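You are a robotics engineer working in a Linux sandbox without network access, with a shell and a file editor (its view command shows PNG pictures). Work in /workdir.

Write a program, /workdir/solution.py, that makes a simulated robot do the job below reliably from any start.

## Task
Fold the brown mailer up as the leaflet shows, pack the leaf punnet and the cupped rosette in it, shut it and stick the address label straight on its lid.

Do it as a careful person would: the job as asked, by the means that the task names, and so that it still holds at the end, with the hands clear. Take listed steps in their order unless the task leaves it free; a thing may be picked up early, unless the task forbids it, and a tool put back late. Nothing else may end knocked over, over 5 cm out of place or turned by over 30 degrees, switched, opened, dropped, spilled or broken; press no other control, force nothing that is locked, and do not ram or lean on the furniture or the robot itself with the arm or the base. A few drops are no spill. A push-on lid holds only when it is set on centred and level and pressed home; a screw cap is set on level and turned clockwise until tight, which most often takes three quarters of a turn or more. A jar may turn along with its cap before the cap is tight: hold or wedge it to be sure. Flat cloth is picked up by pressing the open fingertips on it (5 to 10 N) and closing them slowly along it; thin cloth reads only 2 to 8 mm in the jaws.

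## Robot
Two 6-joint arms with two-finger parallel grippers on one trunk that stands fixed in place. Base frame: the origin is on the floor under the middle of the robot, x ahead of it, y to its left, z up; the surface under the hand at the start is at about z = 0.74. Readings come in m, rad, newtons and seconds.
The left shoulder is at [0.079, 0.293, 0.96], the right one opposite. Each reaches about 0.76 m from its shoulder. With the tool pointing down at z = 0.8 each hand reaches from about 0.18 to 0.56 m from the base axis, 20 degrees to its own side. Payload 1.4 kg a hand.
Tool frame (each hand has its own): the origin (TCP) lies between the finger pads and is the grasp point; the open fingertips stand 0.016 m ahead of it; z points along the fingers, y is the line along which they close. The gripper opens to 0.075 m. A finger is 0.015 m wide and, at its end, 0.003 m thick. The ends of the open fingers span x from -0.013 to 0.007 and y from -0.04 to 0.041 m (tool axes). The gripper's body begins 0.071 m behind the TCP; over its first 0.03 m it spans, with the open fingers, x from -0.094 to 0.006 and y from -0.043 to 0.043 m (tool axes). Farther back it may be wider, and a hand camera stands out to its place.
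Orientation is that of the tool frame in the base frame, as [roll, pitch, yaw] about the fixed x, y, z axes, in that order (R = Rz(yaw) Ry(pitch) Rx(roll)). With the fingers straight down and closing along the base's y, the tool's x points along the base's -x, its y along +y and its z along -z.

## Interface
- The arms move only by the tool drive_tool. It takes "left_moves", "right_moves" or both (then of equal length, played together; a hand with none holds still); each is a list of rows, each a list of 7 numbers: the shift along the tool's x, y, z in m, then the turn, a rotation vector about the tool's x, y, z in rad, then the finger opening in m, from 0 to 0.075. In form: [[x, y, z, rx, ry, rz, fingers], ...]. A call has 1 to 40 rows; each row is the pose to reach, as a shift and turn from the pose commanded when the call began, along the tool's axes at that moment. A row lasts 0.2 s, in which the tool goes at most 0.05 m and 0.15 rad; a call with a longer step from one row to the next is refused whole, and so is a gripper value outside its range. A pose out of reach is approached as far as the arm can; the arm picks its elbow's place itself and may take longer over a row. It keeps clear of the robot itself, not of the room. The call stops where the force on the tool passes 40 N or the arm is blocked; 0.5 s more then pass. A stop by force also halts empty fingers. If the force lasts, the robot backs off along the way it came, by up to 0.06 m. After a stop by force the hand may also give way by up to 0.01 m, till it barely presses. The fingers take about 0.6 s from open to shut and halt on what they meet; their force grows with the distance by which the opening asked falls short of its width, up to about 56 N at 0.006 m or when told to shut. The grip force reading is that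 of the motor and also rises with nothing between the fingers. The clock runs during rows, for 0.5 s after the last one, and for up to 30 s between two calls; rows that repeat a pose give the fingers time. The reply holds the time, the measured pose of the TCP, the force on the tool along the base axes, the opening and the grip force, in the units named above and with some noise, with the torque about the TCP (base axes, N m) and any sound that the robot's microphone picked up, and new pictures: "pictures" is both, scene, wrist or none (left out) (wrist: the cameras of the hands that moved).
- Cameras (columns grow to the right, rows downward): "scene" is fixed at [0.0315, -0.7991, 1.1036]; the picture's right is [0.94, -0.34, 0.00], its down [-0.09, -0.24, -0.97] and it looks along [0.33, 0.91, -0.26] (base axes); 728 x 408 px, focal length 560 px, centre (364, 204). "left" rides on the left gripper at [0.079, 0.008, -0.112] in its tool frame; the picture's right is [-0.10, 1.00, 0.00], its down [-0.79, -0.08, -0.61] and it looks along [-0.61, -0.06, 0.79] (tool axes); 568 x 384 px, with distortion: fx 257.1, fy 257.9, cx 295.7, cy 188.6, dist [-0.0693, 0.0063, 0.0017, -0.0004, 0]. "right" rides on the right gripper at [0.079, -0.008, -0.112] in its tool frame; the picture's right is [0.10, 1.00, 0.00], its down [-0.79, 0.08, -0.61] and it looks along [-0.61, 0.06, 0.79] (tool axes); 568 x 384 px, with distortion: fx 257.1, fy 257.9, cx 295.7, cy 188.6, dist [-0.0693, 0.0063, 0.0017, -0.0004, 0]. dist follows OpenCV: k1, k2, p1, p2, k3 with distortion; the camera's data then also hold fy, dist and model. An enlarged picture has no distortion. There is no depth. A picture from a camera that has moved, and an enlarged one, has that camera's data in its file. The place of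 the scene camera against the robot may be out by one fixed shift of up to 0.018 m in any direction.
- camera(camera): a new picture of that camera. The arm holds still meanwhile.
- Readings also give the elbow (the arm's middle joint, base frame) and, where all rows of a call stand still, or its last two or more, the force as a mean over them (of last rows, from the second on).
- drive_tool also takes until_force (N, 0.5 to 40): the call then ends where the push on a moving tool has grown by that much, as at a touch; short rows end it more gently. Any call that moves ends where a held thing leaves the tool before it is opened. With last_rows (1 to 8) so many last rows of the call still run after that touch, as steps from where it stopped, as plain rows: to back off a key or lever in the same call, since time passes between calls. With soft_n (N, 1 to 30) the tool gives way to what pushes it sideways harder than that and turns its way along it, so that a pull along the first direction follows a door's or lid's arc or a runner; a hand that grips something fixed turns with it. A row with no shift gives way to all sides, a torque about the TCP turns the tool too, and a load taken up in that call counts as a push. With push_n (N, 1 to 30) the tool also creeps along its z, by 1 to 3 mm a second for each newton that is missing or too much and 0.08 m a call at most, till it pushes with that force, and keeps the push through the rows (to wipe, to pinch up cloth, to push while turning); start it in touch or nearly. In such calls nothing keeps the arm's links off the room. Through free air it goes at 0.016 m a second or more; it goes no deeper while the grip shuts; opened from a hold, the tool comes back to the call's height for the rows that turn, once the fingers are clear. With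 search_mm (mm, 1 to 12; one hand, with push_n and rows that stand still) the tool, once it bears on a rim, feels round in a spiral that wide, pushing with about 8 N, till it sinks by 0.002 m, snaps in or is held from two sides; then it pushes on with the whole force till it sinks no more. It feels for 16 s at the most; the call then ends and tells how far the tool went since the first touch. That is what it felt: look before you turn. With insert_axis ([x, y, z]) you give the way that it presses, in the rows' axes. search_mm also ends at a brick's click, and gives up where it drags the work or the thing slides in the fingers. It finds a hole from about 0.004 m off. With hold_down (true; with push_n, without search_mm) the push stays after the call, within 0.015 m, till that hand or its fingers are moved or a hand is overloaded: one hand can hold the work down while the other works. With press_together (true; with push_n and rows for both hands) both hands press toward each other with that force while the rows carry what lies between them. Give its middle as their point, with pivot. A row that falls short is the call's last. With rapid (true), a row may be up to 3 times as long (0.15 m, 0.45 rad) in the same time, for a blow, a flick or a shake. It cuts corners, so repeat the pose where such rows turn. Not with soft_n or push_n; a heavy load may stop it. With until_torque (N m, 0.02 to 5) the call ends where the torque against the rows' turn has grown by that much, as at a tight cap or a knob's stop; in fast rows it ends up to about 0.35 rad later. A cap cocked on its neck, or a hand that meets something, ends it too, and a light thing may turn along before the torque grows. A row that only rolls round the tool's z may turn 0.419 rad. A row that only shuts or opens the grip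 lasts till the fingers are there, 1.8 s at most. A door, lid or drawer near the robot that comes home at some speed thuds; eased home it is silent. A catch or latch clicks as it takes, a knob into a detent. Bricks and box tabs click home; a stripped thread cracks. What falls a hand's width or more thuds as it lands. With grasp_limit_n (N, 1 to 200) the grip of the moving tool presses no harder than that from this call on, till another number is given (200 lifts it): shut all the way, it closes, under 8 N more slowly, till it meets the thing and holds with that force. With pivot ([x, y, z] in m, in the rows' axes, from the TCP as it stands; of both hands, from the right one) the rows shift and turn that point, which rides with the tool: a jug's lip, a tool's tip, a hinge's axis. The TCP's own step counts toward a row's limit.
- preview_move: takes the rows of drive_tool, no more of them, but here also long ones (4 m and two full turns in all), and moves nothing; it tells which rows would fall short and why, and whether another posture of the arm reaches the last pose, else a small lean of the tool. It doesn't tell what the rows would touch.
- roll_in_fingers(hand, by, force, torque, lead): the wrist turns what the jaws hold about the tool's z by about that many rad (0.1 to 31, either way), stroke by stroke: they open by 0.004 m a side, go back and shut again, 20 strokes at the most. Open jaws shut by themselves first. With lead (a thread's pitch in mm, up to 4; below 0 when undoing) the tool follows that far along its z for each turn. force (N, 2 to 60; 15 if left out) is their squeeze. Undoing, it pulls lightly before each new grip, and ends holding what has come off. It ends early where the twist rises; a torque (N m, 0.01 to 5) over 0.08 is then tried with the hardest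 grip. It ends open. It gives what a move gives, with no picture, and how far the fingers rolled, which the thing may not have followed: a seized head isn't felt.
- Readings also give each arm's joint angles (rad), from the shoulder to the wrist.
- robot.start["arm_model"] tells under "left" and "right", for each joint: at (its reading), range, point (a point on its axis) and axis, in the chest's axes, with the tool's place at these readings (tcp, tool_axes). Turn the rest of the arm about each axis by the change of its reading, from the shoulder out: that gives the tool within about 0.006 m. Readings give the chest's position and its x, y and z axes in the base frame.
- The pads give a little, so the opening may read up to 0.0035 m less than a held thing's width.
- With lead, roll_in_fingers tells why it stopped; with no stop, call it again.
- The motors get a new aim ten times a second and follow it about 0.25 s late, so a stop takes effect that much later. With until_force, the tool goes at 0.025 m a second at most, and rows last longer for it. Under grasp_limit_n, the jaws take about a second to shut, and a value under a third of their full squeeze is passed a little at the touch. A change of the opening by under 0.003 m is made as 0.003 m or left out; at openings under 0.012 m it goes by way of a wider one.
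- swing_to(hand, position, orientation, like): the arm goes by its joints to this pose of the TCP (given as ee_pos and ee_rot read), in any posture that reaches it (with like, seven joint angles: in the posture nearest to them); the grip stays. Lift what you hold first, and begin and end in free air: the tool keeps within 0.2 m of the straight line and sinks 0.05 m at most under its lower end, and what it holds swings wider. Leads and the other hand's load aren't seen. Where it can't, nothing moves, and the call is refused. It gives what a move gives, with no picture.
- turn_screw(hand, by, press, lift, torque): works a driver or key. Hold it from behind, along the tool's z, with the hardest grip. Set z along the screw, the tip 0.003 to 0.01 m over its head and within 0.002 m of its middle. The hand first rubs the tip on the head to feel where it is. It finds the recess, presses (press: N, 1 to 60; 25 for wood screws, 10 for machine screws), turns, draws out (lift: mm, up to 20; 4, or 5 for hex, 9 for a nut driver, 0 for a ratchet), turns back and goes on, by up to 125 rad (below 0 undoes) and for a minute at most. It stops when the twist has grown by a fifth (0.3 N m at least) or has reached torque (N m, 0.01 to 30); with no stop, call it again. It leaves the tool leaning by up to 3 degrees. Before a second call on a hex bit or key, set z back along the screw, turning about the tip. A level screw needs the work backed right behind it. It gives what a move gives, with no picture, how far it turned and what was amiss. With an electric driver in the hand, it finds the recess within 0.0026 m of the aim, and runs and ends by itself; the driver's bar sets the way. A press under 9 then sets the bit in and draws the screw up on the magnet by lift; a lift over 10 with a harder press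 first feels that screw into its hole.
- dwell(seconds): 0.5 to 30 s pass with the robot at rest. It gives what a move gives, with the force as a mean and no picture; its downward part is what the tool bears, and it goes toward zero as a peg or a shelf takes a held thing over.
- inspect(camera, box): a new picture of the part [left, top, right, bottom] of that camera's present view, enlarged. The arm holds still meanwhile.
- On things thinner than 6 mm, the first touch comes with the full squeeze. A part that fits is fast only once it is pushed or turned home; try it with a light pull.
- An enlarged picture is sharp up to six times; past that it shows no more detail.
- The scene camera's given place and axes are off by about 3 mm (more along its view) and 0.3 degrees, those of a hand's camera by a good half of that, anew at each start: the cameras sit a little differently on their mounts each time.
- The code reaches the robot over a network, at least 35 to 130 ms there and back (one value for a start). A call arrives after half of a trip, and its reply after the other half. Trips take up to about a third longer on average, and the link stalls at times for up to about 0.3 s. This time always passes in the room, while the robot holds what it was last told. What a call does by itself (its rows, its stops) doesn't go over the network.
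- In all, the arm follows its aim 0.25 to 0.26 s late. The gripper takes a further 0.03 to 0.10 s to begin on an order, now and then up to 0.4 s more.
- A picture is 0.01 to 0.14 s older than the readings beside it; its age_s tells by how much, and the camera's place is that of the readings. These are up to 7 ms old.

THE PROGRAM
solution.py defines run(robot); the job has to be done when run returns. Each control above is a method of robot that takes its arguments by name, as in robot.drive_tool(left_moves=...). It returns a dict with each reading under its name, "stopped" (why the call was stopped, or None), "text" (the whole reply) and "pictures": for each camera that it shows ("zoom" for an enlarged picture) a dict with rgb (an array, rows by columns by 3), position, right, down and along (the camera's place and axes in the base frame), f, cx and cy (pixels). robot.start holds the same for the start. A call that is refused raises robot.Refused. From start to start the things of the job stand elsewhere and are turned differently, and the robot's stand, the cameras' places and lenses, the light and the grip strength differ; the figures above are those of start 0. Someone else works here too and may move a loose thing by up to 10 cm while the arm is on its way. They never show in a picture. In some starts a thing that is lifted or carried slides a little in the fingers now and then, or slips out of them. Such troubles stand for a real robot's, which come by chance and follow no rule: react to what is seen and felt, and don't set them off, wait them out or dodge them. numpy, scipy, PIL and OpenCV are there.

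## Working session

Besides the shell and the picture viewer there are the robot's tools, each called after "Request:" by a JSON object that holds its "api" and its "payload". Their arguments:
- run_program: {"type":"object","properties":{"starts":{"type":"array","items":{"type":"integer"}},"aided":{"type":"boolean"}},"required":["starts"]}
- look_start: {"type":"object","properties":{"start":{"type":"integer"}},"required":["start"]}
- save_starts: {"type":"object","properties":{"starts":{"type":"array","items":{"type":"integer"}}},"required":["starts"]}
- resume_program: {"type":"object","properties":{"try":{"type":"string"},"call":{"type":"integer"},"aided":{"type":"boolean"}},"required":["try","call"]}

Start 0 reads:
time: 0.0
left_ee_pos: [0.351, 0.1814, 0.9545]
left_ee_rot: [-3.138, 0.002, 3.133]
left_contact_force: [-0.2, -0.3, -0.1]
left_moment: [-0.01, -0.01, -0.03]
left_grip_width: 0.075
left_grip_force: 0.1
left_joint angles: [0.34, 0.321, 0.0, 1.552, 1.267, 1.569, 0.332]
left_elbow: [0.1569, 0.2659, 1.211]
right_ee_pos: [0.3092, -0.1227, 0.9551]
right_ee_rot: [3.126, 0.0, -3.127]
right_contact_force: [-0.2, -0.8, -0.1]
right_moment: [0.03, 0.04, 0.0]
right_grip_width: 0.075
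right_grip_force: 0.1
right_joint angles: [0.539, 0.265, 0.0, 1.621, 1.246, 1.559, 0.525]
right_elbow: [0.137, -0.2541, 1.2152]
chest position: [-0.0, 0.0001, 0.9599]
chest axes: [[1.0, 0.0, 0.0], [0.0, 1.0, 0.0], [0.0, 0.0, 1.0]]
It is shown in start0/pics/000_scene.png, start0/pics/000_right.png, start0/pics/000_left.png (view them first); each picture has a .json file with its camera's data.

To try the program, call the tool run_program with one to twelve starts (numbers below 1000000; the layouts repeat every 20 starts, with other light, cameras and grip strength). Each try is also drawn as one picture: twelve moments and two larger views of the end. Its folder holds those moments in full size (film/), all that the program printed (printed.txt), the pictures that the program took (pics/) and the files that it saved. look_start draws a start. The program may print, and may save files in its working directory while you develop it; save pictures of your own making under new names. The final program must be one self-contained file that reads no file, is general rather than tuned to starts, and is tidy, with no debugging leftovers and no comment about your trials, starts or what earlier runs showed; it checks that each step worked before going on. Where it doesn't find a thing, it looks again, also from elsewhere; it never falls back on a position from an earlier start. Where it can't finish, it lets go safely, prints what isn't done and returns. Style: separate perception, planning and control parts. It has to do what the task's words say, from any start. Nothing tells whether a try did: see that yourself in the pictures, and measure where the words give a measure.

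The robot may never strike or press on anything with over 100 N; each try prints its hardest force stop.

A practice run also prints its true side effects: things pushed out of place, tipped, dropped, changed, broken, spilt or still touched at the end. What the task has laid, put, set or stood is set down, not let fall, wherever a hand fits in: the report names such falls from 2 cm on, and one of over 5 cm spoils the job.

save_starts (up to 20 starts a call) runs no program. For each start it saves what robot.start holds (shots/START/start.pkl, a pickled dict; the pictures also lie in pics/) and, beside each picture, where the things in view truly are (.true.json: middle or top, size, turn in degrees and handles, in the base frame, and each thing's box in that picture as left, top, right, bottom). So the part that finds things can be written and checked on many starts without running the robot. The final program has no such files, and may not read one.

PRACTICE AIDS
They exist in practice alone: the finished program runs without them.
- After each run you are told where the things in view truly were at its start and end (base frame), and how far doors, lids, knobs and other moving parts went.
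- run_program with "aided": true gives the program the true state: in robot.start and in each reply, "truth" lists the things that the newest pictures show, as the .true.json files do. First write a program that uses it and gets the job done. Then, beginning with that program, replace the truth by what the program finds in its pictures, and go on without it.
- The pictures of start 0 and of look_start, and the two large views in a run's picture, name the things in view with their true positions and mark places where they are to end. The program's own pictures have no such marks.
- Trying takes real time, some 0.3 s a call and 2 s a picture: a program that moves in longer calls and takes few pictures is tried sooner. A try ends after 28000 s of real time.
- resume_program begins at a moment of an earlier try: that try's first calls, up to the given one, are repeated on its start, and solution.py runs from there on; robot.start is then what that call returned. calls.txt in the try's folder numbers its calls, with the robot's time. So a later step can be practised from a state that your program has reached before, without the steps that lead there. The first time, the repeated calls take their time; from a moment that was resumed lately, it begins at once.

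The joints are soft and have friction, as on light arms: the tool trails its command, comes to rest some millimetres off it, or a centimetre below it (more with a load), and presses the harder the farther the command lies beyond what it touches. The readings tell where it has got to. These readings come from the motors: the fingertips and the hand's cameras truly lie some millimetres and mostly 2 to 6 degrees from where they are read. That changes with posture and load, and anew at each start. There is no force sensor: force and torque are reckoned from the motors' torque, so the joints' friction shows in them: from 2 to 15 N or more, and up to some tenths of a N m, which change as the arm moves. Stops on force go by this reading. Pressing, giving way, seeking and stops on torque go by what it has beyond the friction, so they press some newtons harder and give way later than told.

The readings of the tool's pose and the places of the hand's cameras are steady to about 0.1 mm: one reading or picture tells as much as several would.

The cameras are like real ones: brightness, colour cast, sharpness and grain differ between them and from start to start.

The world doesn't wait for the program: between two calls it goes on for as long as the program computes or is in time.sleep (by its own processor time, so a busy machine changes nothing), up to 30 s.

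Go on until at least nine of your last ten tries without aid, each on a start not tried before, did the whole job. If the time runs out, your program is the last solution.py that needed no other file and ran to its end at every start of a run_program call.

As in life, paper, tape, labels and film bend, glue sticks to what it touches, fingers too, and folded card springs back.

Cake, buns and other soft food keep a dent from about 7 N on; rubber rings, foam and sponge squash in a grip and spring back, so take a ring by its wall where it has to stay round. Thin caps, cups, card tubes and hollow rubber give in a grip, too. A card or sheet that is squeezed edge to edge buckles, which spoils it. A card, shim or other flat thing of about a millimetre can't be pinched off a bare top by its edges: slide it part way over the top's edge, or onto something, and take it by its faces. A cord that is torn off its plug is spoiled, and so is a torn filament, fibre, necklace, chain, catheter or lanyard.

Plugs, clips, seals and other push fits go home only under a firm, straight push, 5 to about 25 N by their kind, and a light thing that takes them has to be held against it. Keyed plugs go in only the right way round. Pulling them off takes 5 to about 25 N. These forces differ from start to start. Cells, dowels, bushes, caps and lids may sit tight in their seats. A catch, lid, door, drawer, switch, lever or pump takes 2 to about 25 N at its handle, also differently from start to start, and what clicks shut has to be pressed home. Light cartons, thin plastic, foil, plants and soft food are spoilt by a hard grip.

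```bash
cd /workdir; ls -laR . | head -50; cat start0/pics/*.json; nproc; free -g; python3 -V; python3 -c "import cv2, scipy, numpy; print(cv2.__version__, scipy.__version__, numpy.__version__)"
```

```text
.:
total 16
drwxr-xr-x  4 agent agent 4096 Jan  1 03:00 .
drwxr-xr-x 22 root  root  4096 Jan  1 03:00 ..
drwxr-xr-x  2 agent agent 4096 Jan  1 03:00 pics
drwxr-xr-x  3 agent agent 4096 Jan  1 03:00 start0

./pics:
total 8
drwxr-xr-x 2 agent agent 4096 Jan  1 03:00 .
drwxr-xr-x 4 agent agent 4096 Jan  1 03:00 ..

./start0:
total 12
drwxr-xr-x 3 agent agent 4096 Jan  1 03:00 .
drwxr-xr-x 4 agent agent 4096 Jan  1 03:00 ..
drwxr-xr-x 2 agent agent 4096 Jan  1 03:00 pics

./start0/pics:
total 1060
drwxr-xr-x 2 agent agent   4096 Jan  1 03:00 .
drwxr-xr-x 3 agent agent   4096 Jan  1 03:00 ..
-rw-r--r-- 1 agent agent    277 Jan  1  1970 000_left.json
-rw-r--r-- 1 agent agent 280219 Jan  1  1970 000_left.png
-rw-r--r-- 1 agent agent    277 Jan  1  1970 000_right.json
-rw-r--r-- 1 agent agent 350117 Jan  1  1970 000_right.png
-rw-r--r-- 1 agent agent    198 Jan  1  1970 000_scene.json
-rw-r--r-- 1 agent agent 428497 Jan  1  1970 000_scene.png
{"position": [0.2723, 0.1899, 1.0664], "right": [0.105, 0.9944, -0.0027], "down": [0.7852, -0.0812, 0.6139], "along": [0.6102, -0.0666, -0.7894], "f": 257.1, "cx": 295.7, "cy": 188.6, "fy": 257.9, "dist": [-0.0693, 0.0063, 0.0017, -0.0004, 0], "model": "radial", "age_s": 0.04}{"position": [0.2298, -0.1332, 1.0667], "right": [-0.1107, 0.9937, 0.0153], "down": [0.7851, 0.078, 0.6144], "along": [0.6093, 0.0801, -0.7889], "f": 257.1, "cx": 295.7, "cy": 188.6, "fy": 257.9, "dist": [-0.0693, 0.0063, 0.0017, -0.0004, 0], "model": "radial", "age_s": 0.052}{"position": [0.0315, -0.7991, 1.1036], "right": [0.9396, -0.3422, 0.0], "down": [-0.0881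, -0.242, -0.9663], "along": [0.3307, 0.9079, -0.2575], "f": 560.5, "cx": 364.0, "cy": 204.0, "age_s": 0.043}2
               total        used        free      shared  buff/cache   available
Mem:               3           0           3           0           0           3
Swap:              0           0           0
Python 3.13.15
4.12.0 1.16.1 2.3.5
```

View /workdir/start0/pics/000_scene.png

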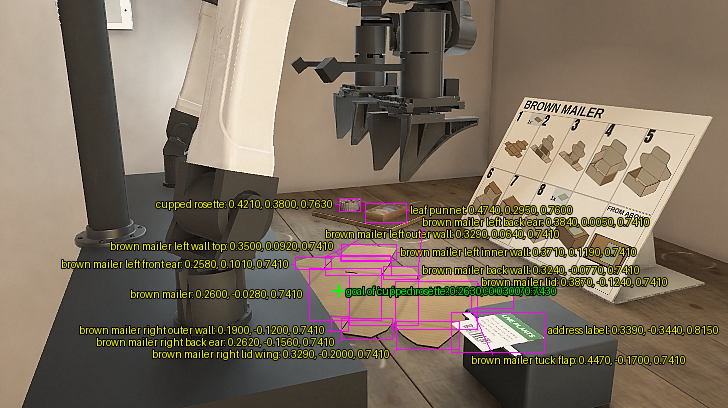

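View /workdir/start0/pics/000_right.png

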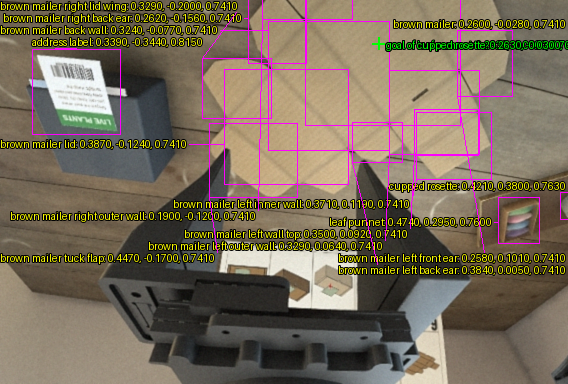

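View /workdir/start0/pics/000_left.png

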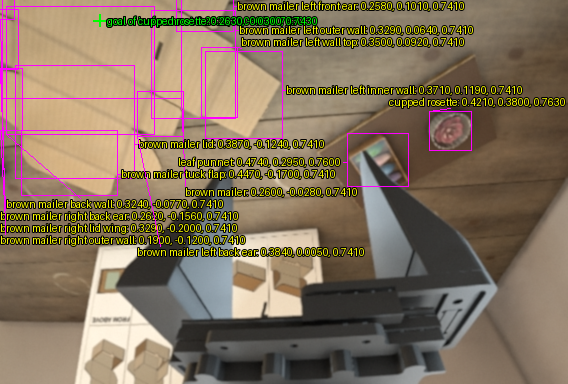

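Request:
{"api": "save_starts", "payload": {"starts": [0,1,2,3,4,5,6,7,8,9,10,11,12,13,14,15,16,17,18,19]}}

```text
shots/0: start.pkl, pics/000_scene.true.json, pics/000_right.true.json, pics/000_left.true.json
shots/1: start.pkl, pics/000_scene.true.json, pics/000_right.true.json, pics/000_left.true.json
shots/2: start.pkl, pics/000_scene.true.json, pics/000_right.true.json, pics/000_left.true.json
shots/3: start.pkl, pics/000_scene.true.json, pics/000_right.true.json, pics/000_left.true.json
shots/4: start.pkl, pics/000_scene.true.json, pics/000_right.true.json, pics/000_left.true.json
shots/5: start.pkl, pics/000_scene.true.json, pics/000_right.true.json, pics/000_left.true.json
shots/6: start.pkl, pics/000_scene.true.json, pics/000_right.true.json, pics/000_left.true.json
shots/7: start.pkl, pics/000_scene.true.json, pics/000_right.true.json, pics/000_left.true.json
shots/8: start.pkl, pics/000_scene.true.json, pics/000_right.true.json, pics/000_left.true.json
shots/9: start.pkl, pics/000_scene.true.json, pics/000_right.true.json, pics/000_left.true.json
shots/10: start.pkl, pics/000_scene.true.json, pics/000_right.true.json, pics/000_left.true.json
shots/11: start.pkl, pics/000_scene.true.json, pics/000_right.true.json, pics/000_left.true.json
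shots/12: start.pkl, pics/000_scene.true.json, pics/000_right.true.json, pics/000_left.true.json
shots/13: start.pkl, pics/000_scene.true.json, pics/000_right.true.json, pics/000_left.true.json
shots/14: start.pkl, pics/000_scene.true.json, pics/000_right.true.json, pics/000_left.true.json
shots/15: start.pkl, pics/000_scene.true.json, pics/000_right.true.json, pics/000_left.true.json
shots/16: start.pkl, pics/000_scene.true.json, pics/000_right.true.json, pics/000_left.true.json
shots/17: start.pkl, pics/000_scene.true.json, pics/000_right.true.json, pics/000_left.true.json
shots/18: start.pkl, pics/000_scene.true.json, pics/000_right.true.json, pics/000_left.true.json
shots/19: start.pkl, pics/000_scene.true.json, pics/000_right.true.json, pics/000_left.true.json
```

```bash
cd /workdir; ls -la shots/0 shots/0/pics; cat shots/0/pics/000_scene.true.json; echo; python3 -c "
import pickle
s=pickle.load(open('shots/0/start.pkl','rb'))
for k,v in s.items():
    if k=='pictures':
        for c,p in v.items(): print(c,{a:(b if a!='rgb' else b.shape) for a,b in p.items()})
    else: print(k,':',v)
"
```

```text
shots/0:
total 2168
drwxr-xr-x  3 agent agent    4096 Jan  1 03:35 .
drwxr-xr-x 22 agent agent    4096 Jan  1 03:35 ..
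drwxr-xr-x  2 agent agent    4096 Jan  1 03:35 pics
-rw-r--r--  1 agent agent 2204605 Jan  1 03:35 start.pkl

shots/0/pics:
total 1016
drwxr-xr-x 2 agent agent   4096 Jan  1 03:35 .
drwxr-xr-x 3 agent agent   4096 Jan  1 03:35 ..
-rw-r--r-- 1 agent agent    277 Jan  1  1970 000_left.json
-rw-r--r-- 1 agent agent 250204 Jan  1  1970 000_left.png
-rw-r--r-- 1 agent agent   3368 Jan  1  1970 000_left.true.json
-rw-r--r-- 1 agent agent    277 Jan  1  1970 000_right.json
-rw-r--r-- 1 agent agent 336512 Jan  1  1970 000_right.png
-rw-r--r-- 1 agent agent   3411 Jan  1  1970 000_right.true.json
-rw-r--r-- 1 agent agent    198 Jan  1  1970 000_scene.json
-rw-r--r-- 1 agent agent 410980 Jan  1  1970 000_scene.png
-rw-r--r-- 1 agent agent   3422 Jan  1  1970 000_scene.true.json
{"time_s": 0.0, "things": [{"name": "brown mailer", "centre": [0.26, -0.028, 0.741], "size": [0.166, 0.098, 0.003], "yaw": -127.0, "tilt": 0, "foot_top_z": [0.74, 0.743], "box": [309, 268, 381, 320]}, {"name": "leaf punnet", "centre": [0.474, 0.295, 0.76], "size": [0.085, 0.052, 0.017], "yaw": 32.0, "tilt": 0, "foot_top_z": [0.752, 0.769], "box": [365, 203, 406, 222]}, {"name": "brown mailer inside", "top": [0.263, -0.03, 0.743], "size": [0.122, 0.071], "yaw": -127.0}, {"name": "cupped rosette", "centre": [0.421, 0.38, 0.763], "size": [0.048, 0.048, 0.023], "yaw": 32.0, "tilt": 0, "foot_top_z": [0.752, 0.775], "box": [339, 198, 360, 211]}, {"name": "address label", "centre": [0.339, -0.344, 0.815], "size": [0.062, 0.072, 0.0], "yaw": -90.0, "tilt": 0, "foot_top_z": [0.815, 0.816], "box": [451, 312, 544, 352]}, {"name": "brown mailer back wall", "centre": [0.324, -0.077, 0.741], "moves": "turns", "axis": [-0.6, -0.8, 0.0], "pivot": [0.299, -0.058, 0.741], "now": -0.0, "shut_open": [90.0, 0.0], "box": [349, 275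, 418, 325]}, {"name": "brown mailer right back ear", "centre": [0.262, -0.156, 0.741], "handles": [[0.249, -0.167, 0.741]], "moves": "turns", "axis": [-0.8, 0.6, 0.0], "pivot": [0.276, -0.141, 0.741], "now": 0.0, "shut_open": [90.0, 0.0], "box": [341, 318, 392, 339]}, {"name": "brown mailer left inner wall", "centre": [0.371, 0.119, 0.741], "handles": [[0.385, 0.137, 0.741]], "moves": "turns", "axis": [0.8, -0.6, 0.0], "pivot": [0.352, 0.094, 0.741], "now": -0.0, "shut_open": [90.0, 0.0], "box": [341, 244, 396, 260]}, {"name": "brown mailer lid", "centre": [0.387, -0.124, 0.741], "moves": "turns", "axis": [-0.6, -0.8, 0.0], "pivot": [0.349, -0.096, 0.741], "now": -0.0, "shut_open": [90.0, 0.0], "box": [395, 281, 477, 329]}, {"name": "brown mailer right lid wing", "centre": [0.329, -0.2, 0.741], "handles": [[0.323, -0.223, 0.741]], "moves": "turns", "axis": [-0.8, 0.6, 0.0], "pivot": [0.342, -0.181, 0.741], "now": 0.0, "shut_open": [90.0, 0.0], "box": [396, 321, 459, 349]}, {"name": "brown mailer left wall top", "centre": [0.35, 0.092, 0.741], "moves": "turns", "axis": [0.8, -0.6, 0.0], "pivot": [0.348, 0.089, 0.741], "now": -0.0, "shut_open": [90.0, 0.0], "box": [340, 255, 390, 261]}, {"name": "brown mailer right outer wall", "centre": [0.19, -0.12, 0.741], "moves": "turns", "axis": [-0.8, 0.6, 0.0], "pivot": [0.21, -0.094, 0.741], "now": -0.0, "shut_open": [90.0, 0.0], "box": [331, 316, 348, 331]}, {"name": "brown mailer left outer wall", "centre": [0.329, 0.064, 0.741], "moves": "turns", "axis": [0.8, -0.6, 0.0], "pivot": [0.31, 0.038, 0.741], "now": -0.0, "shut_open": [90.0, 0.0], "box": [325, 256, 391, 275]}, {"name": "brown mailer left front ear", "centre": [0.258, 0.101, 0.741], "handles": [[0.27, 0.111, 0.741]], "moves": "turns", "axis": [0.8, -0.6, 0.0], "pivot":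 [0.243, 0.085, 0.741], "now": -0.0, "shut_open": [90.0, 0.0], "box": [295, 257, 331, 269]}, {"name": "brown mailer tuck flap", "centre": [0.447, -0.17, 0.741], "handles": [[0.463, -0.182, 0.741]], "moves": "turns", "axis": [-0.6, -0.8, 0.0], "pivot": [0.425, -0.153, 0.741], "now": -0.0, "shut_open": [90.0, 0.0], "box": [471, 289, 513, 308]}, {"name": "brown mailer left back ear", "centre": [0.384, 0.005, 0.741], "handles": [[0.39, 0.02, 0.741]], "moves": "turns", "axis": [0.8, -0.6, 0.0], "pivot": [0.373, -0.013, 0.741], "now": 0.0, "shut_open": [90.0, 0.0], "box": [383, 266, 418, 279]}]}
stopped : None
text : time: 0.0
left_ee_pos: [0.351, 0.1814, 0.9545]
left_ee_rot: [-3.138, 0.002, 3.133]
left_contact_force: [-0.2, -0.3, -0.1]
left_moment: [-0.01, -0.01, -0.03]
left_grip_width: 0.075
left_grip_force: 0.1
left_joint angles: [0.34, 0.321, 0.0, 1.552, 1.267, 1.569, 0.332]
left_elbow: [0.1569, 0.2659, 1.211]
right_ee_pos: [0.3092, -0.1227, 0.9551]
right_ee_rot: [3.126, 0.0, -3.127]
right_contact_force: [-0.2, -0.8, -0.1]
right_moment: [0.03, 0.04, 0.0]
right_grip_width: 0.075
right_grip_force: 0.1
right_joint angles: [0.539, 0.265, 0.0, 1.621, 1.246, 1.559, 0.525]
right_elbow: [0.137, -0.2541, 1.2152]
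chest position: [-0.0, 0.0001, 0.9599]
chest axes: [[1.0, 0.0, 0.0], [0.0, 1.0, 0.0], [0.0, 0.0, 1.0]]
time : 0.0
left_ee_pos : [0.351, 0.1814, 0.9545]
left_ee_rot : [-3.138, 0.002, 3.133]
left_contact_force : [-0.2, -0.3, -0.1]
left_moment : [-0.01, -0.01, -0.03]
left_grip_width : 0.075
left_grip_force : 0.1
left_joint angles : [0.34, 0.321, 0.0, 1.552, 1.267, 1.569, 0.332]
left_elbow : [0.1569, 0.2659, 1.211]
right_ee_pos : [0.3092, -0.1227, 0.9551]
right_ee_rot : [3.126, 0.0, -3.127]
right_contact_force : [-0.2, -0.8, -0.1]
right_moment : [0.03, 0.04, 0.0]
right_grip_width : 0.075
right_grip_force : 0.1
right_joint angles : [0.539, 0.265, 0.0, 1.621, 1.246, 1.559, 0.525]
right_elbow : [0.137, -0.2541, 1.2152]
chest position : [-0.0, 0.0001, 0.9599]
chest axes : [[1.0, 0.0, 0.0], [0.0, 1.0, 0.0], [0.0, 0.0, 1.0]]
scene {'position': array([ 0.0315, -0.7991,  1.1036]), 'right': array([ 0.9396, -0.3422,  0.    ]), 'down': array([-0.0881, -0.242 , -0.9663]), 'along': array([ 0.3307,  0.9079, -0.2575]), 'f': 560.5, 'cx': 364.0, 'cy': 204.0, 'age_s': 0.043, 'rgb': (408, 728, 3)}
right {'position': array([ 0.2298, -0.1332,  1.0667]), 'right': array([-0.1107,  0.9937,  0.0153]), 'down': array([0.7851, 0.078 , 0.6144]), 'along': array([ 0.6093,  0.0801, -0.7889]), 'f': 257.1, 'cx': 295.7, 'cy': 188.6, 'fy': 257.9, 'dist': array([-0.0693,  0.0063,  0.0017, -0.0004,  0.    ]), 'model': 'radial', 'age_s': 0.052, 'rgb': (384, 568, 3)}
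left {'position': array([0.2723, 0.1899, 1.0664]), 'right': array([ 0.105 ,  0.9944, -0.0027]), 'down': array([ 0.7852, -0.0812,  0.6139]), 'along': array([ 0.6102, -0.0666, -0.7894]), 'f': 257.1, 'cx': 295.7, 'cy': 188.6, 'fy': 257.9, 'dist': array([-0.0693,  0.0063,  0.0017, -0.0004,  0.    ]), 'model': 'radial', 'age_s': 0.04, 'rgb': (384, 568, 3)}
arm_model : {'left': {'at': [0.33999, 0.32062, 0.0, 1.5523, 1.26641, 1.56818, 0.33196], 'range': [[-2.58309, 3.01942], [-1.53589, 2.05949], [0.0, 0.0], [0.03491, 3.05433], [-1.53589, 1.53589], [0.03491, 3.10669], [-2.05949, 2.05949]], 'point': [[0.06, 0.3, -0.0409], [0.0788, 0.2933, 0.0], [0.0788, 0.2933, 0.0], [0.1573, 0.2656, 0.2505], [0.3946, 0.1816, 0.2349], [0.432, 0.1684, 0.161], [0.3948, 0.1815, 0.1256]], 'axis': [[0.0, 0.0, -1.0], [0.3335, 0.9428, 0.0], [0.0, 0.0, 0.0], [0.3335, 0.9428, 0.0], [0.3335, 0.9428, 0.0], [0.9428, -0.3335, 0.0022], [-0.0013, 0.0032, 1.0]], 'slides': [False, False, False, False, False, False, False], 'tcp': [0.351, 0.1814, -0.0054], 'tool_axes': [[-1.0, 0.008, -0.0013], [0.008, 1.0, -0.0032], [0.0013, -0.0032, -1.0]]}, 'right': {'at': [0.53896, 0.26564, 0.0, 1.62211, 1.24564, 1.55806, 0.52569], 'range': [[-2.58309, 3.01942], [-1.53589, 2.05949], [0.0, 0.0], [0.03491, 3.05433], [-1.53589, 1.53589], [0.03491, 3.10669], [-2.05949, 2.05949]], 'point': [[0.06, -0.3, -0.0409], [0.0772, -0.2897, 0.0], [0.0772, -0.2897, 0.0], [0.1366, -0.2541, 0.2547], [0.3525, -0.1251, 0.2354], [0.3869, -0.1045, 0.1617], [0.353, -0.1242, 0.1261]], 'axis': [[0.0, 0.0, 1.0], [-0.5133, 0.8582, 0.0], [0.0, 0.0, 0.0], [-0.5133, 0.8582, 0.0], [-0.5133, 0.8582, 0.0], [-0.8582, -0.5133, -0.0082], [0.0005, 0.0151, -0.9999]], 'slides': [False, False, False, False, False, False, False], 'tcp': [0.3091, -0.1228, -0.0049], 'tool_axes':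 [[-0.9999, -0.0133, -0.0007], [-0.0133, 0.9998, 0.0151], [0.0005, 0.0151, -0.9999]]}}
```

View /workdir/shots/0/pics/000_scene.png

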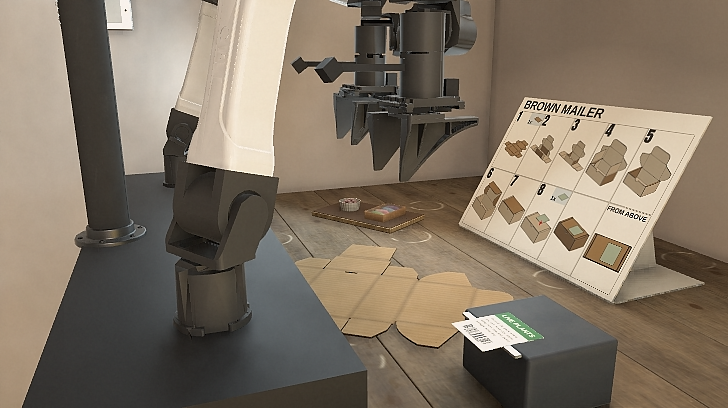

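```bash
cd /workdir; mkdir -p dev; cat > dev/mont.py <<'E'
import sys, cv2, numpy as np
def mont(files, out, cols=3, scale=1.0):
    ims=[cv2.imread(f) if isinstance(f,str) else f for f in files]
    ims=[cv2.resize(i,None,fx=scale,fy=scale,interpolation=cv2.INTER_AREA if scale<1 else cv2.INTER_CUBIC) for i in ims]
    h=max(i.shape[0] for i in ims); w=max(i.shape[1] for i in ims)
    rows=(len(ims)+cols-1)//cols
    M=np.zeros((rows*h,cols*w,3),np.uint8)
    for k,i in enumerate(ims):
        r,c=divmod(k,cols); M[r*h:r*h+i.shape[0],c*w:c*w+i.shape[1]]=i
        if isinstance(files[k],str): cv2.putText(M,files[k][-28:],(c*w+3,r*h+12),0,0.42,(0,255,255),1)
    cv2.imwrite(out,M)
if __name__=='__main__':
    mont(sys.argv[4:],sys.argv[1],int(sys.argv[2]),float(sys.argv[3]))
E
python3 dev/mont.py dev/a.png 4 0.62 $(for i in $(seq 0 19); do echo shots/$i/pics/000_scene.png; done)
python3 - <<'E'
import json,glob
for s in range(20):
    T={}
    for c in ('scene','left','right'):
        for t in json.load(open(f'shots/{s}/pics/000_{c}.true.json'))['things']: T[t['name']]=t
    o=[]
    for n in ('brown mailer','leaf punnet','cupped rosette','address label'):
        t=T.get(n)
        o.append(f"{t['centre']} {t['size']} {t['yaw']}" if t else 'None')
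    print(s,' | '.join(o))
    print('    ',[n for n in T if not n.startswith('brown mailer') and n not in ('leaf punnet','cupped rosette','address label')])
E
cat > solution.py <<'E'
def run(robot):
    robot.inspect(camera='scene', box=[450,90,720,310])
    robot.inspect(camera='scene', box=[500,100,620,190])
    robot.inspect(camera='scene', box=[580,110,700,210])
    robot.inspect(camera='scene', box=[460,160,580,260])
    robot.inspect(camera='scene', box=[540,180,660,290])
    robot.inspect(camera='scene', box=[440,280,620,400])
    robot.inspect(camera='scene', box=[305,175,430,245])
    robot.inspect(camera='scene', box=[280,230,520,360])
    robot.inspect(camera='scene', box=[280,0,500,200])
E
```

```text
0 [0.26, -0.028, 0.741] [0.166, 0.098, 0.003] -127.0 | [0.474, 0.295, 0.76] [0.085, 0.052, 0.017] 32.0 | [0.421, 0.38, 0.763] [0.048, 0.048, 0.023] 32.0 | [0.339, -0.344, 0.815] [0.062, 0.072, 0.0] -90.0
     []
1 [0.282, -0.097, 0.741] [0.166, 0.098, 0.003] -84.0 | [0.357, 0.23, 0.76] [0.085, 0.052, 0.017] -59.0 | [0.442, 0.282, 0.763] [0.048, 0.048, 0.023] -59.0 | [0.419, -0.427, 0.815] [0.062, 0.072, 0.0] -106.0
     []
2 [0.344, 0.043, 0.741] [0.166, 0.098, 0.003] -61.0 | [0.445, 0.315, 0.76] [0.085, 0.052, 0.017] 88.0 | [0.345, 0.32, 0.763] [0.048, 0.048, 0.023] 88.0 | [0.473, -0.264, 0.815] [0.062, 0.072, 0.0] -121.0
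     ['small brown potting board']
3 [0.401, -0.031, 0.741] [0.166, 0.098, 0.003] -115.0 | [0.506, 0.306, 0.76] [0.085, 0.052, 0.017] 120.0 | [0.419, 0.256, 0.763] [0.048, 0.048, 0.023] 120.0 | [0.467, -0.353, 0.815] [0.062, 0.072, 0.0] -100.0
     []
4 [0.319, -0.107, 0.741] [0.166, 0.098, 0.003] -66.0 | [0.431, 0.259, 0.76] [0.085, 0.052, 0.017] 173.0 | [0.419, 0.16, 0.763] [0.048, 0.048, 0.023] 173.0 | [0.345, -0.481, 0.815] [0.062, 0.072, 0.0] -77.0
     ['small brown potting board']
5 [0.255, -0.011, 0.741] [0.166, 0.098, 0.003] -82.0 | [0.49, 0.351, 0.76] [0.085, 0.052, 0.017] 130.0 | [0.413, 0.287, 0.763] [0.048, 0.048, 0.023] 130.0 | [0.351, -0.38, 0.815] [0.062, 0.072, 0.0] -96.0
     []
6 [0.308, -0.117, 0.741] [0.166, 0.098, 0.003] -65.0 | [0.289, 0.263, 0.76] [0.085, 0.052, 0.017] -106.0 | [0.386, 0.236, 0.763] [0.048, 0.048, 0.023] -106.0 | [0.333, -0.387, 0.815] [0.062, 0.072, 0.0] -119.0
     []
7 [0.248, -0.111, 0.741] [0.166, 0.098, 0.003] -85.0 | [0.472, 0.195, 0.76] [0.085, 0.052, 0.017] 174.0 | [0.461, 0.095, 0.763] [0.048, 0.048, 0.023] 174.0 | [0.309, -0.474, 0.815] [0.062, 0.072, 0.0] -103.0
     []
8 [0.324, -0.048, 0.741] [0.166, 0.098, 0.003] -126.0 | [0.538, 0.393, 0.76] [0.085, 0.052, 0.017] -176.0 | [0.544, 0.293, 0.763] [0.048, 0.048, 0.023] -176.0 | [0.374, -0.317, 0.815] [0.062, 0.072, 0.0] -90.0
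     []
9 [0.331, -0.024, 0.741] [0.166, 0.098, 0.003] -119.0 | [0.486, 0.352, 0.76] [0.085, 0.052, 0.017] 137.0 | [0.418, 0.278, 0.763] [0.048, 0.048, 0.023] 137.0 | [0.33, -0.34, 0.815] [0.062, 0.072, 0.0] -124.0
     ['small brown potting board']
10 [0.364, -0.058, 0.741] [0.166, 0.098, 0.003] -63.0 | [0.511, 0.295, 0.76] [0.085, 0.052, 0.017] 90.0 | [0.411, 0.295, 0.763] [0.048, 0.048, 0.023] 90.0 | [0.415, -0.343, 0.815] [0.062, 0.072, 0.0] -94.0
     ['small brown potting board']
11 [0.288, 0.091, 0.741] [0.166, 0.098, 0.003] -96.0 | [0.44, 0.447, 0.76] [0.085, 0.052, 0.017] -103.0 | [0.537, 0.424, 0.763] [0.048, 0.048, 0.023] -103.0 | [0.363, -0.184, 0.815] [0.062, 0.072, 0.0] -120.0
     []
12 [0.287, -0.039, 0.741] [0.166, 0.098, 0.003] -73.0 | [0.295, 0.293, 0.76] [0.085, 0.052, 0.017] -118.0 | [0.384, 0.247, 0.763] [0.048, 0.048, 0.023] -118.0 | [0.343, -0.409, 0.815] [0.062, 0.072, 0.0] -71.0
     []
13 [0.354, 0.104, 0.741] [0.166, 0.098, 0.003] -87.0 | [0.504, 0.366, 0.76] [0.085, 0.052, 0.017] 53.0 | [0.424, 0.427, 0.763] [0.048, 0.048, 0.023] 53.0 | [0.445, -0.249, 0.815] [0.062, 0.072, 0.0] -119.0
     []
14 [0.237, 0.1, 0.741] [0.166, 0.098, 0.003] -102.0 | [0.42, 0.359, 0.76] [0.085, 0.052, 0.017] 9.0 | [0.405, 0.458, 0.763] [0.048, 0.048, 0.023] 9.0 | [0.33, -0.283, 0.815] [0.062, 0.072, 0.0] -123.0
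     ['small brown potting board']
15 [0.374, -0.067, 0.741] [0.166, 0.098, 0.003] -73.0 | [0.522, 0.281, 0.76] [0.085, 0.052, 0.017] 178.0 | [0.518, 0.181, 0.763] [0.048, 0.048, 0.023] 178.0 | [0.427, -0.359, 0.815] [0.062, 0.072, 0.0] -126.0
     ['label feeder', 'small brown potting board']
16 [0.291, -0.104, 0.741] [0.166, 0.098, 0.003] -85.0 | [0.411, 0.218, 0.76] [0.085, 0.052, 0.017] -26.0 | [0.454, 0.308, 0.763] [0.048, 0.048, 0.023] -26.0 | [0.336, -0.424, 0.815] [0.062, 0.072, 0.0] -81.0
     []
17 [0.401, -0.072, 0.741] [0.166, 0.098, 0.003] -105.0 | [0.43, 0.344, 0.76] [0.085, 0.052, 0.017] -99.0 | [0.528, 0.328, 0.763] [0.048, 0.048, 0.023] -99.0 | [0.436, -0.326, 0.815] [0.062, 0.072, 0.0] -116.0
     ['small brown potting board']
18 [0.255, 0.098, 0.741] [0.166, 0.098, 0.003] -87.0 | [0.408, 0.406, 0.76] [0.085, 0.052, 0.017] 63.0 | [0.319, 0.451, 0.763] [0.048, 0.048, 0.023] 63.0 | [0.303, -0.256, 0.815] [0.062, 0.072, 0.0] -101.0
     ['small brown potting board']
19 [0.342, -0.13, 0.741] [0.166, 0.098, 0.003] -58.0 | [0.397, 0.168, 0.76] [0.085, 0.052, 0.017] 30.0 | [0.346, 0.254, 0.763] [0.048, 0.048, 0.023] 30.0 | [0.412, -0.417, 0.815] [0.062, 0.072, 0.0] -115.0
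     []
```

View /workdir/dev/a.png

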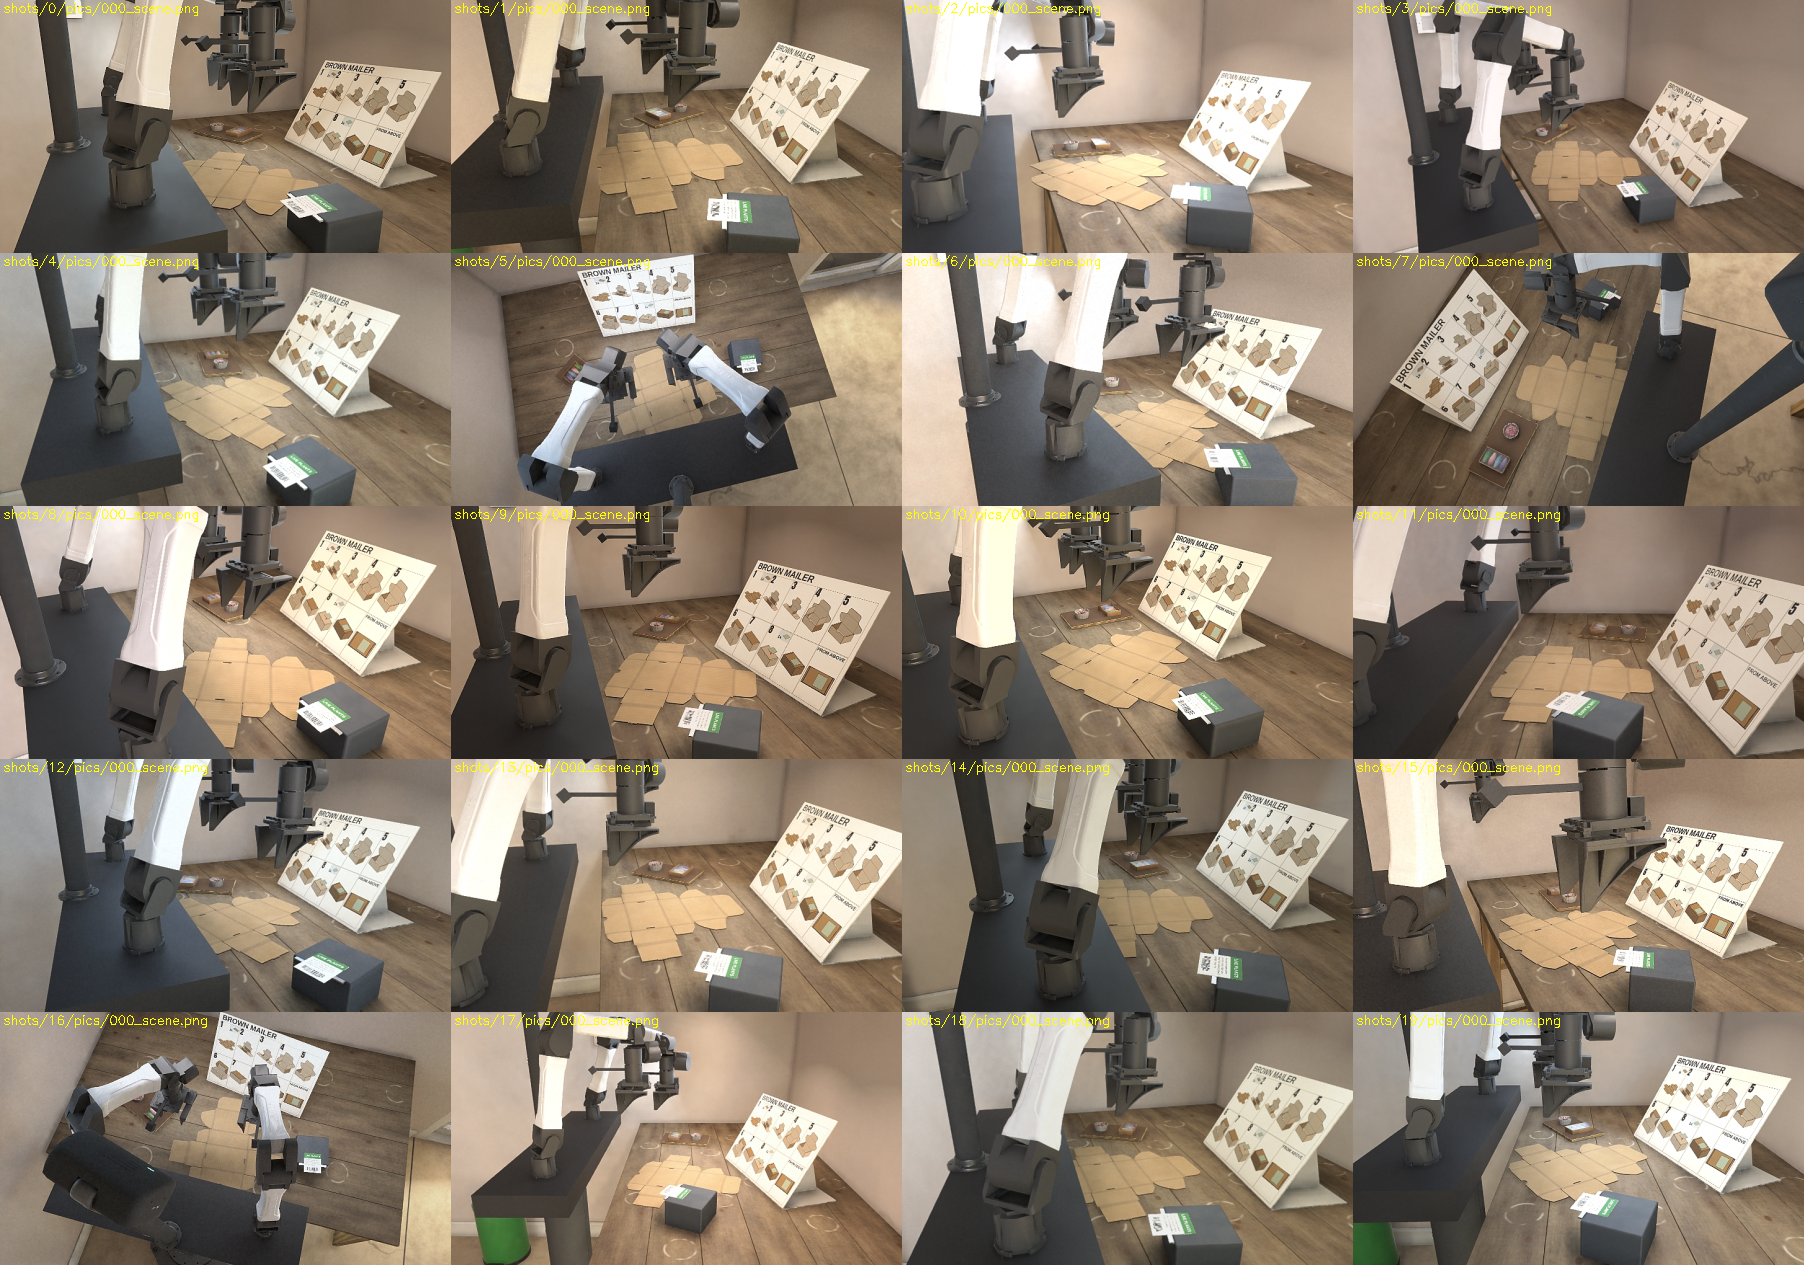

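Request:
{"api": "run_program", "payload": {"starts": [0], "aided": true}}

```text
start 0: the program ran to its end; ended at 1 s after 9 calls; force stops 0; side effects: none; picture: runs/002_start0/film.png
truly, at the start (base frame, m): brown mailer middle [0.26, -0.028, 0.741], turned -127.0 degrees; leaf punnet middle [0.474, 0.295, 0.76], turned 32.0 degrees; brown mailer inside top [0.263, -0.03, 0.743], turned -127.0 degrees; cupped rosette middle [0.421, 0.38, 0.763], turned 32.0 degrees; address label middle [0.339, -0.344, 0.815], turned -90.0 degrees; brown mailer back wall middle [0.324, -0.077, 0.741], turned to -0.0 degrees (shut 90.0, open 0.0); brown mailer right back ear middle [0.262, -0.156, 0.741], turned to 0.0 degrees (shut 90.0, open 0.0); brown mailer left inner wall middle [0.371, 0.119, 0.741], turned to -0.0 degrees (shut 90.0, open 0.0); brown mailer lid middle [0.387, -0.124, 0.741], turned to -0.0 degrees (shut 90.0, open 0.0); brown mailer right lid wing middle [0.329, -0.2, 0.741], turned to 0.0 degrees (shut 90.0, open 0.0); brown mailer left wall top middle [0.35, 0.092, 0.741], turned to -0.0 degrees (shut 90.0, open 0.0); brown mailer right outer wall middle [0.19, -0.12, 0.741], turned to -0.0 degrees (shut 90.0, open 0.0); brown mailer left outer wall middle [0.329, 0.064, 0.741], turned to -0.0 degrees (shut 90.0, open 0.0); brown mailer left front ear middle [0.258, 0.101, 0.741], turned to -0.0 degrees (shut 90.0, open 0.0); brown mailer tuck flap middle [0.447, -0.17, 0.741], turned to -0.0 degrees (shut 90.0, open 0.0); brown mailer left back ear middle [0.384, 0.005, 0.741], turned to 0.0 degrees (shut 90.0, open 0.0)
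truly, at the end (base frame, m): brown mailer middle [0.26, -0.028, 0.741], turned -127.0 degrees; leaf punnet middle [0.474, 0.295, 0.76], turned 32.0 degrees; brown mailer inside top [0.263, -0.03, 0.743], turned -127.0 degrees; cupped rosette middle [0.421, 0.38, 0.763], turned 32.0 degrees; address label middle [0.339, -0.344, 0.815], turned -90.0 degrees; brown mailer back wall middle [0.324, -0.077, 0.741], turned to -0.0 degrees (shut 90.0, open 0.0); brown mailer right back ear middle [0.262, -0.156, 0.741], turned to 0.0 degrees (shut 90.0, open 0.0); brown mailer left inner wall middle [0.371, 0.119, 0.741], turned to -0.0 degrees (shut 90.0, open 0.0); brown mailer lid middle [0.387, -0.124, 0.741], turned to -0.0 degrees (shut 90.0, open 0.0); brown mailer right lid wing middle [0.329, -0.2, 0.741], turned to 0.0 degrees (shut 90.0, open 0.0); brown mailer left wall top middle [0.35, 0.092, 0.741], turned to -0.0 degrees (shut 90.0, open 0.0); brown mailer right outer wall middle [0.19, -0.12, 0.741], turned to -0.0 degrees (shut 90.0, open 0.0); brown mailer left outer wall middle [0.329, 0.064, 0.741], turned to -0.0 degrees (shut 90.0, open 0.0); brown mailer left front ear middle [0.258, 0.101, 0.741], turned to -0.0 degrees (shut 90.0, open 0.0); brown mailer tuck flap middle [0.447, -0.17, 0.741], turned to -0.0 degrees (shut 90.0, open 0.0); brown mailer left back ear middle [0.384, 0.005, 0.741], turned to 0.0 degrees (shut 90.0, open 0.0)
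truly, parts that move: brown mailer back wall turns from 90 (shut) to 0 (open) degrees: -0 at the start, -0 to -0 on the way, -0 at the end; brown mailer right back ear turns from 90 (shut) to 0 (open) degrees: 0 at the start, 0 to 0 on the way, 0 at the end; brown mailer left inner wall turns from 90 (shut) to 0 (open) degrees: -0 at the start, -0 to -0 on the way, -0 at the end; brown mailer lid turns from 90 (shut) to 0 (open) degrees: -0 at the start, -0 to -0 on the way, -0 at the end; brown mailer right lid wing turns from 90 (shut) to 0 (open) degrees: 0 at the start, 0 to 0 on the way, 0 at the end; brown mailer left wall top turns from 90 (shut) to 0 (open) degrees: -0 at the start, -0 to -0 on the way, -0 at the end; brown mailer right outer wall turns from 90 (shut) to 0 (open) degrees: -0 at the start, -0 to -0 on the way, -0 at the end; brown mailer left outer wall turns from 90 (shut) to 0 (open) degrees: -0 at the start, -0 to -0 on the way, -0 at the end
```

```bash
cd /workdir; ls -R runs/002_start0; cat runs/002_start0/calls.txt; python3 -c "
import cv2,glob
for f in sorted(glob.glob('runs/002_start0/pics/*.png')): print(f,cv2.imread(f).shape)"
```

```text
runs/002_start0:
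calls.txt
film
film.png
pics
printed.txt
solution.py

runs/002_start0/film:
00_0s.png
01_0s.png
02_0s.png
03_0s.png
04_0s.png
05_0s.png
06_1s.png
07_1s.png
08_1s.png
09_1s.png
10_1s.png
11_1s.png

runs/002_start0/pics:
000_left.json
000_left.png
000_right.json
000_right.png
000_scene.json
000_scene.png
001_zoom.json
001_zoom.png
002_zoom.json
002_zoom.png
003_zoom.json
003_zoom.png
004_zoom.json
004_zoom.png
005_zoom.json
005_zoom.png
006_zoom.json
006_zoom.png
007_zoom.json
007_zoom.png
008_zoom.json
008_zoom.png
009_zoom.json
009_zoom.png
1 0.1 s inspect
2 0.1 s inspect
3 0.2 s inspect
4 0.2 s inspect
5 0.3 s inspect
6 0.4 s inspect
7 0.5 s inspect
8 0.5 s inspect
9 0.6 s inspect
runs/002_start0/pics/000_left.png (384, 568, 3)
runs/002_start0/pics/000_right.png (384, 568, 3)
runs/002_start0/pics/000_scene.png (408, 728, 3)
runs/002_start0/pics/001_zoom.png (408, 728, 3)
runs/002_start0/pics/002_zoom.png (408, 728, 3)
runs/002_start0/pics/003_zoom.png (408, 728, 3)
runs/002_start0/pics/004_zoom.png (408, 728, 3)
runs/002_start0/pics/005_zoom.png (408, 728, 3)
runs/002_start0/pics/006_zoom.png (408, 728, 3)
runs/002_start0/pics/007_zoom.png (408, 728, 3)
runs/002_start0/pics/008_zoom.png (408, 728, 3)
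runs/002_start0/pics/009_zoom.png (408, 728, 3)
```

View /workdir/runs/002_start0/film.png

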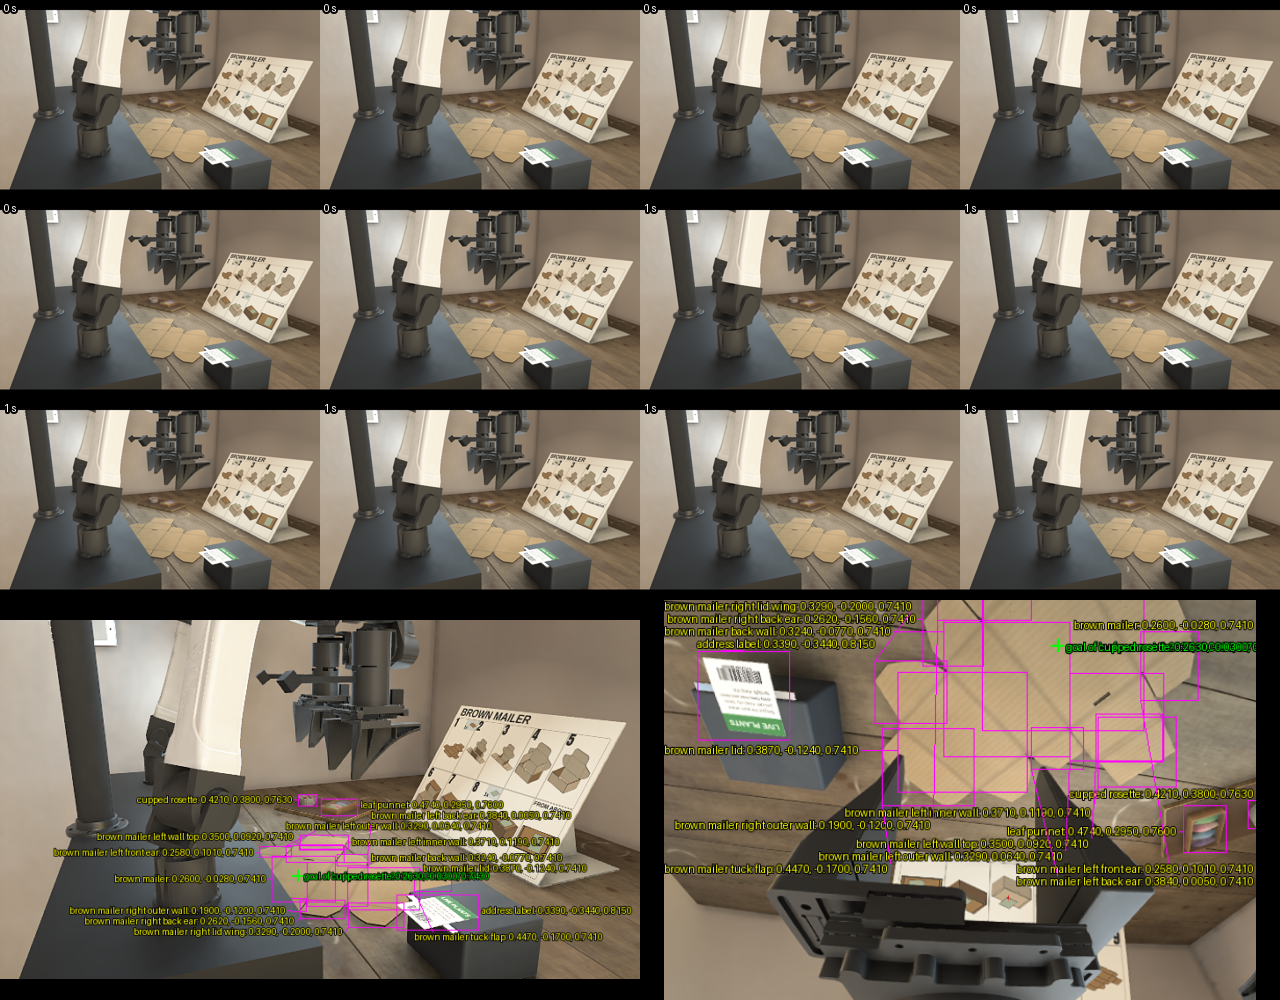

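```bash
cd /workdir; R=runs/002_start0/pics; python3 dev/mont.py dev/a.png 2 1.2 $R/002_zoom.png $R/003_zoom.png $R/004_zoom.png $R/005_zoom.png;  python3 dev/mont.py dev/b.png 2 1.2 $R/006_zoom.png $R/007_zoom.png $R/008_zoom.png $R/009_zoom.png
```

```text
(no output)
```

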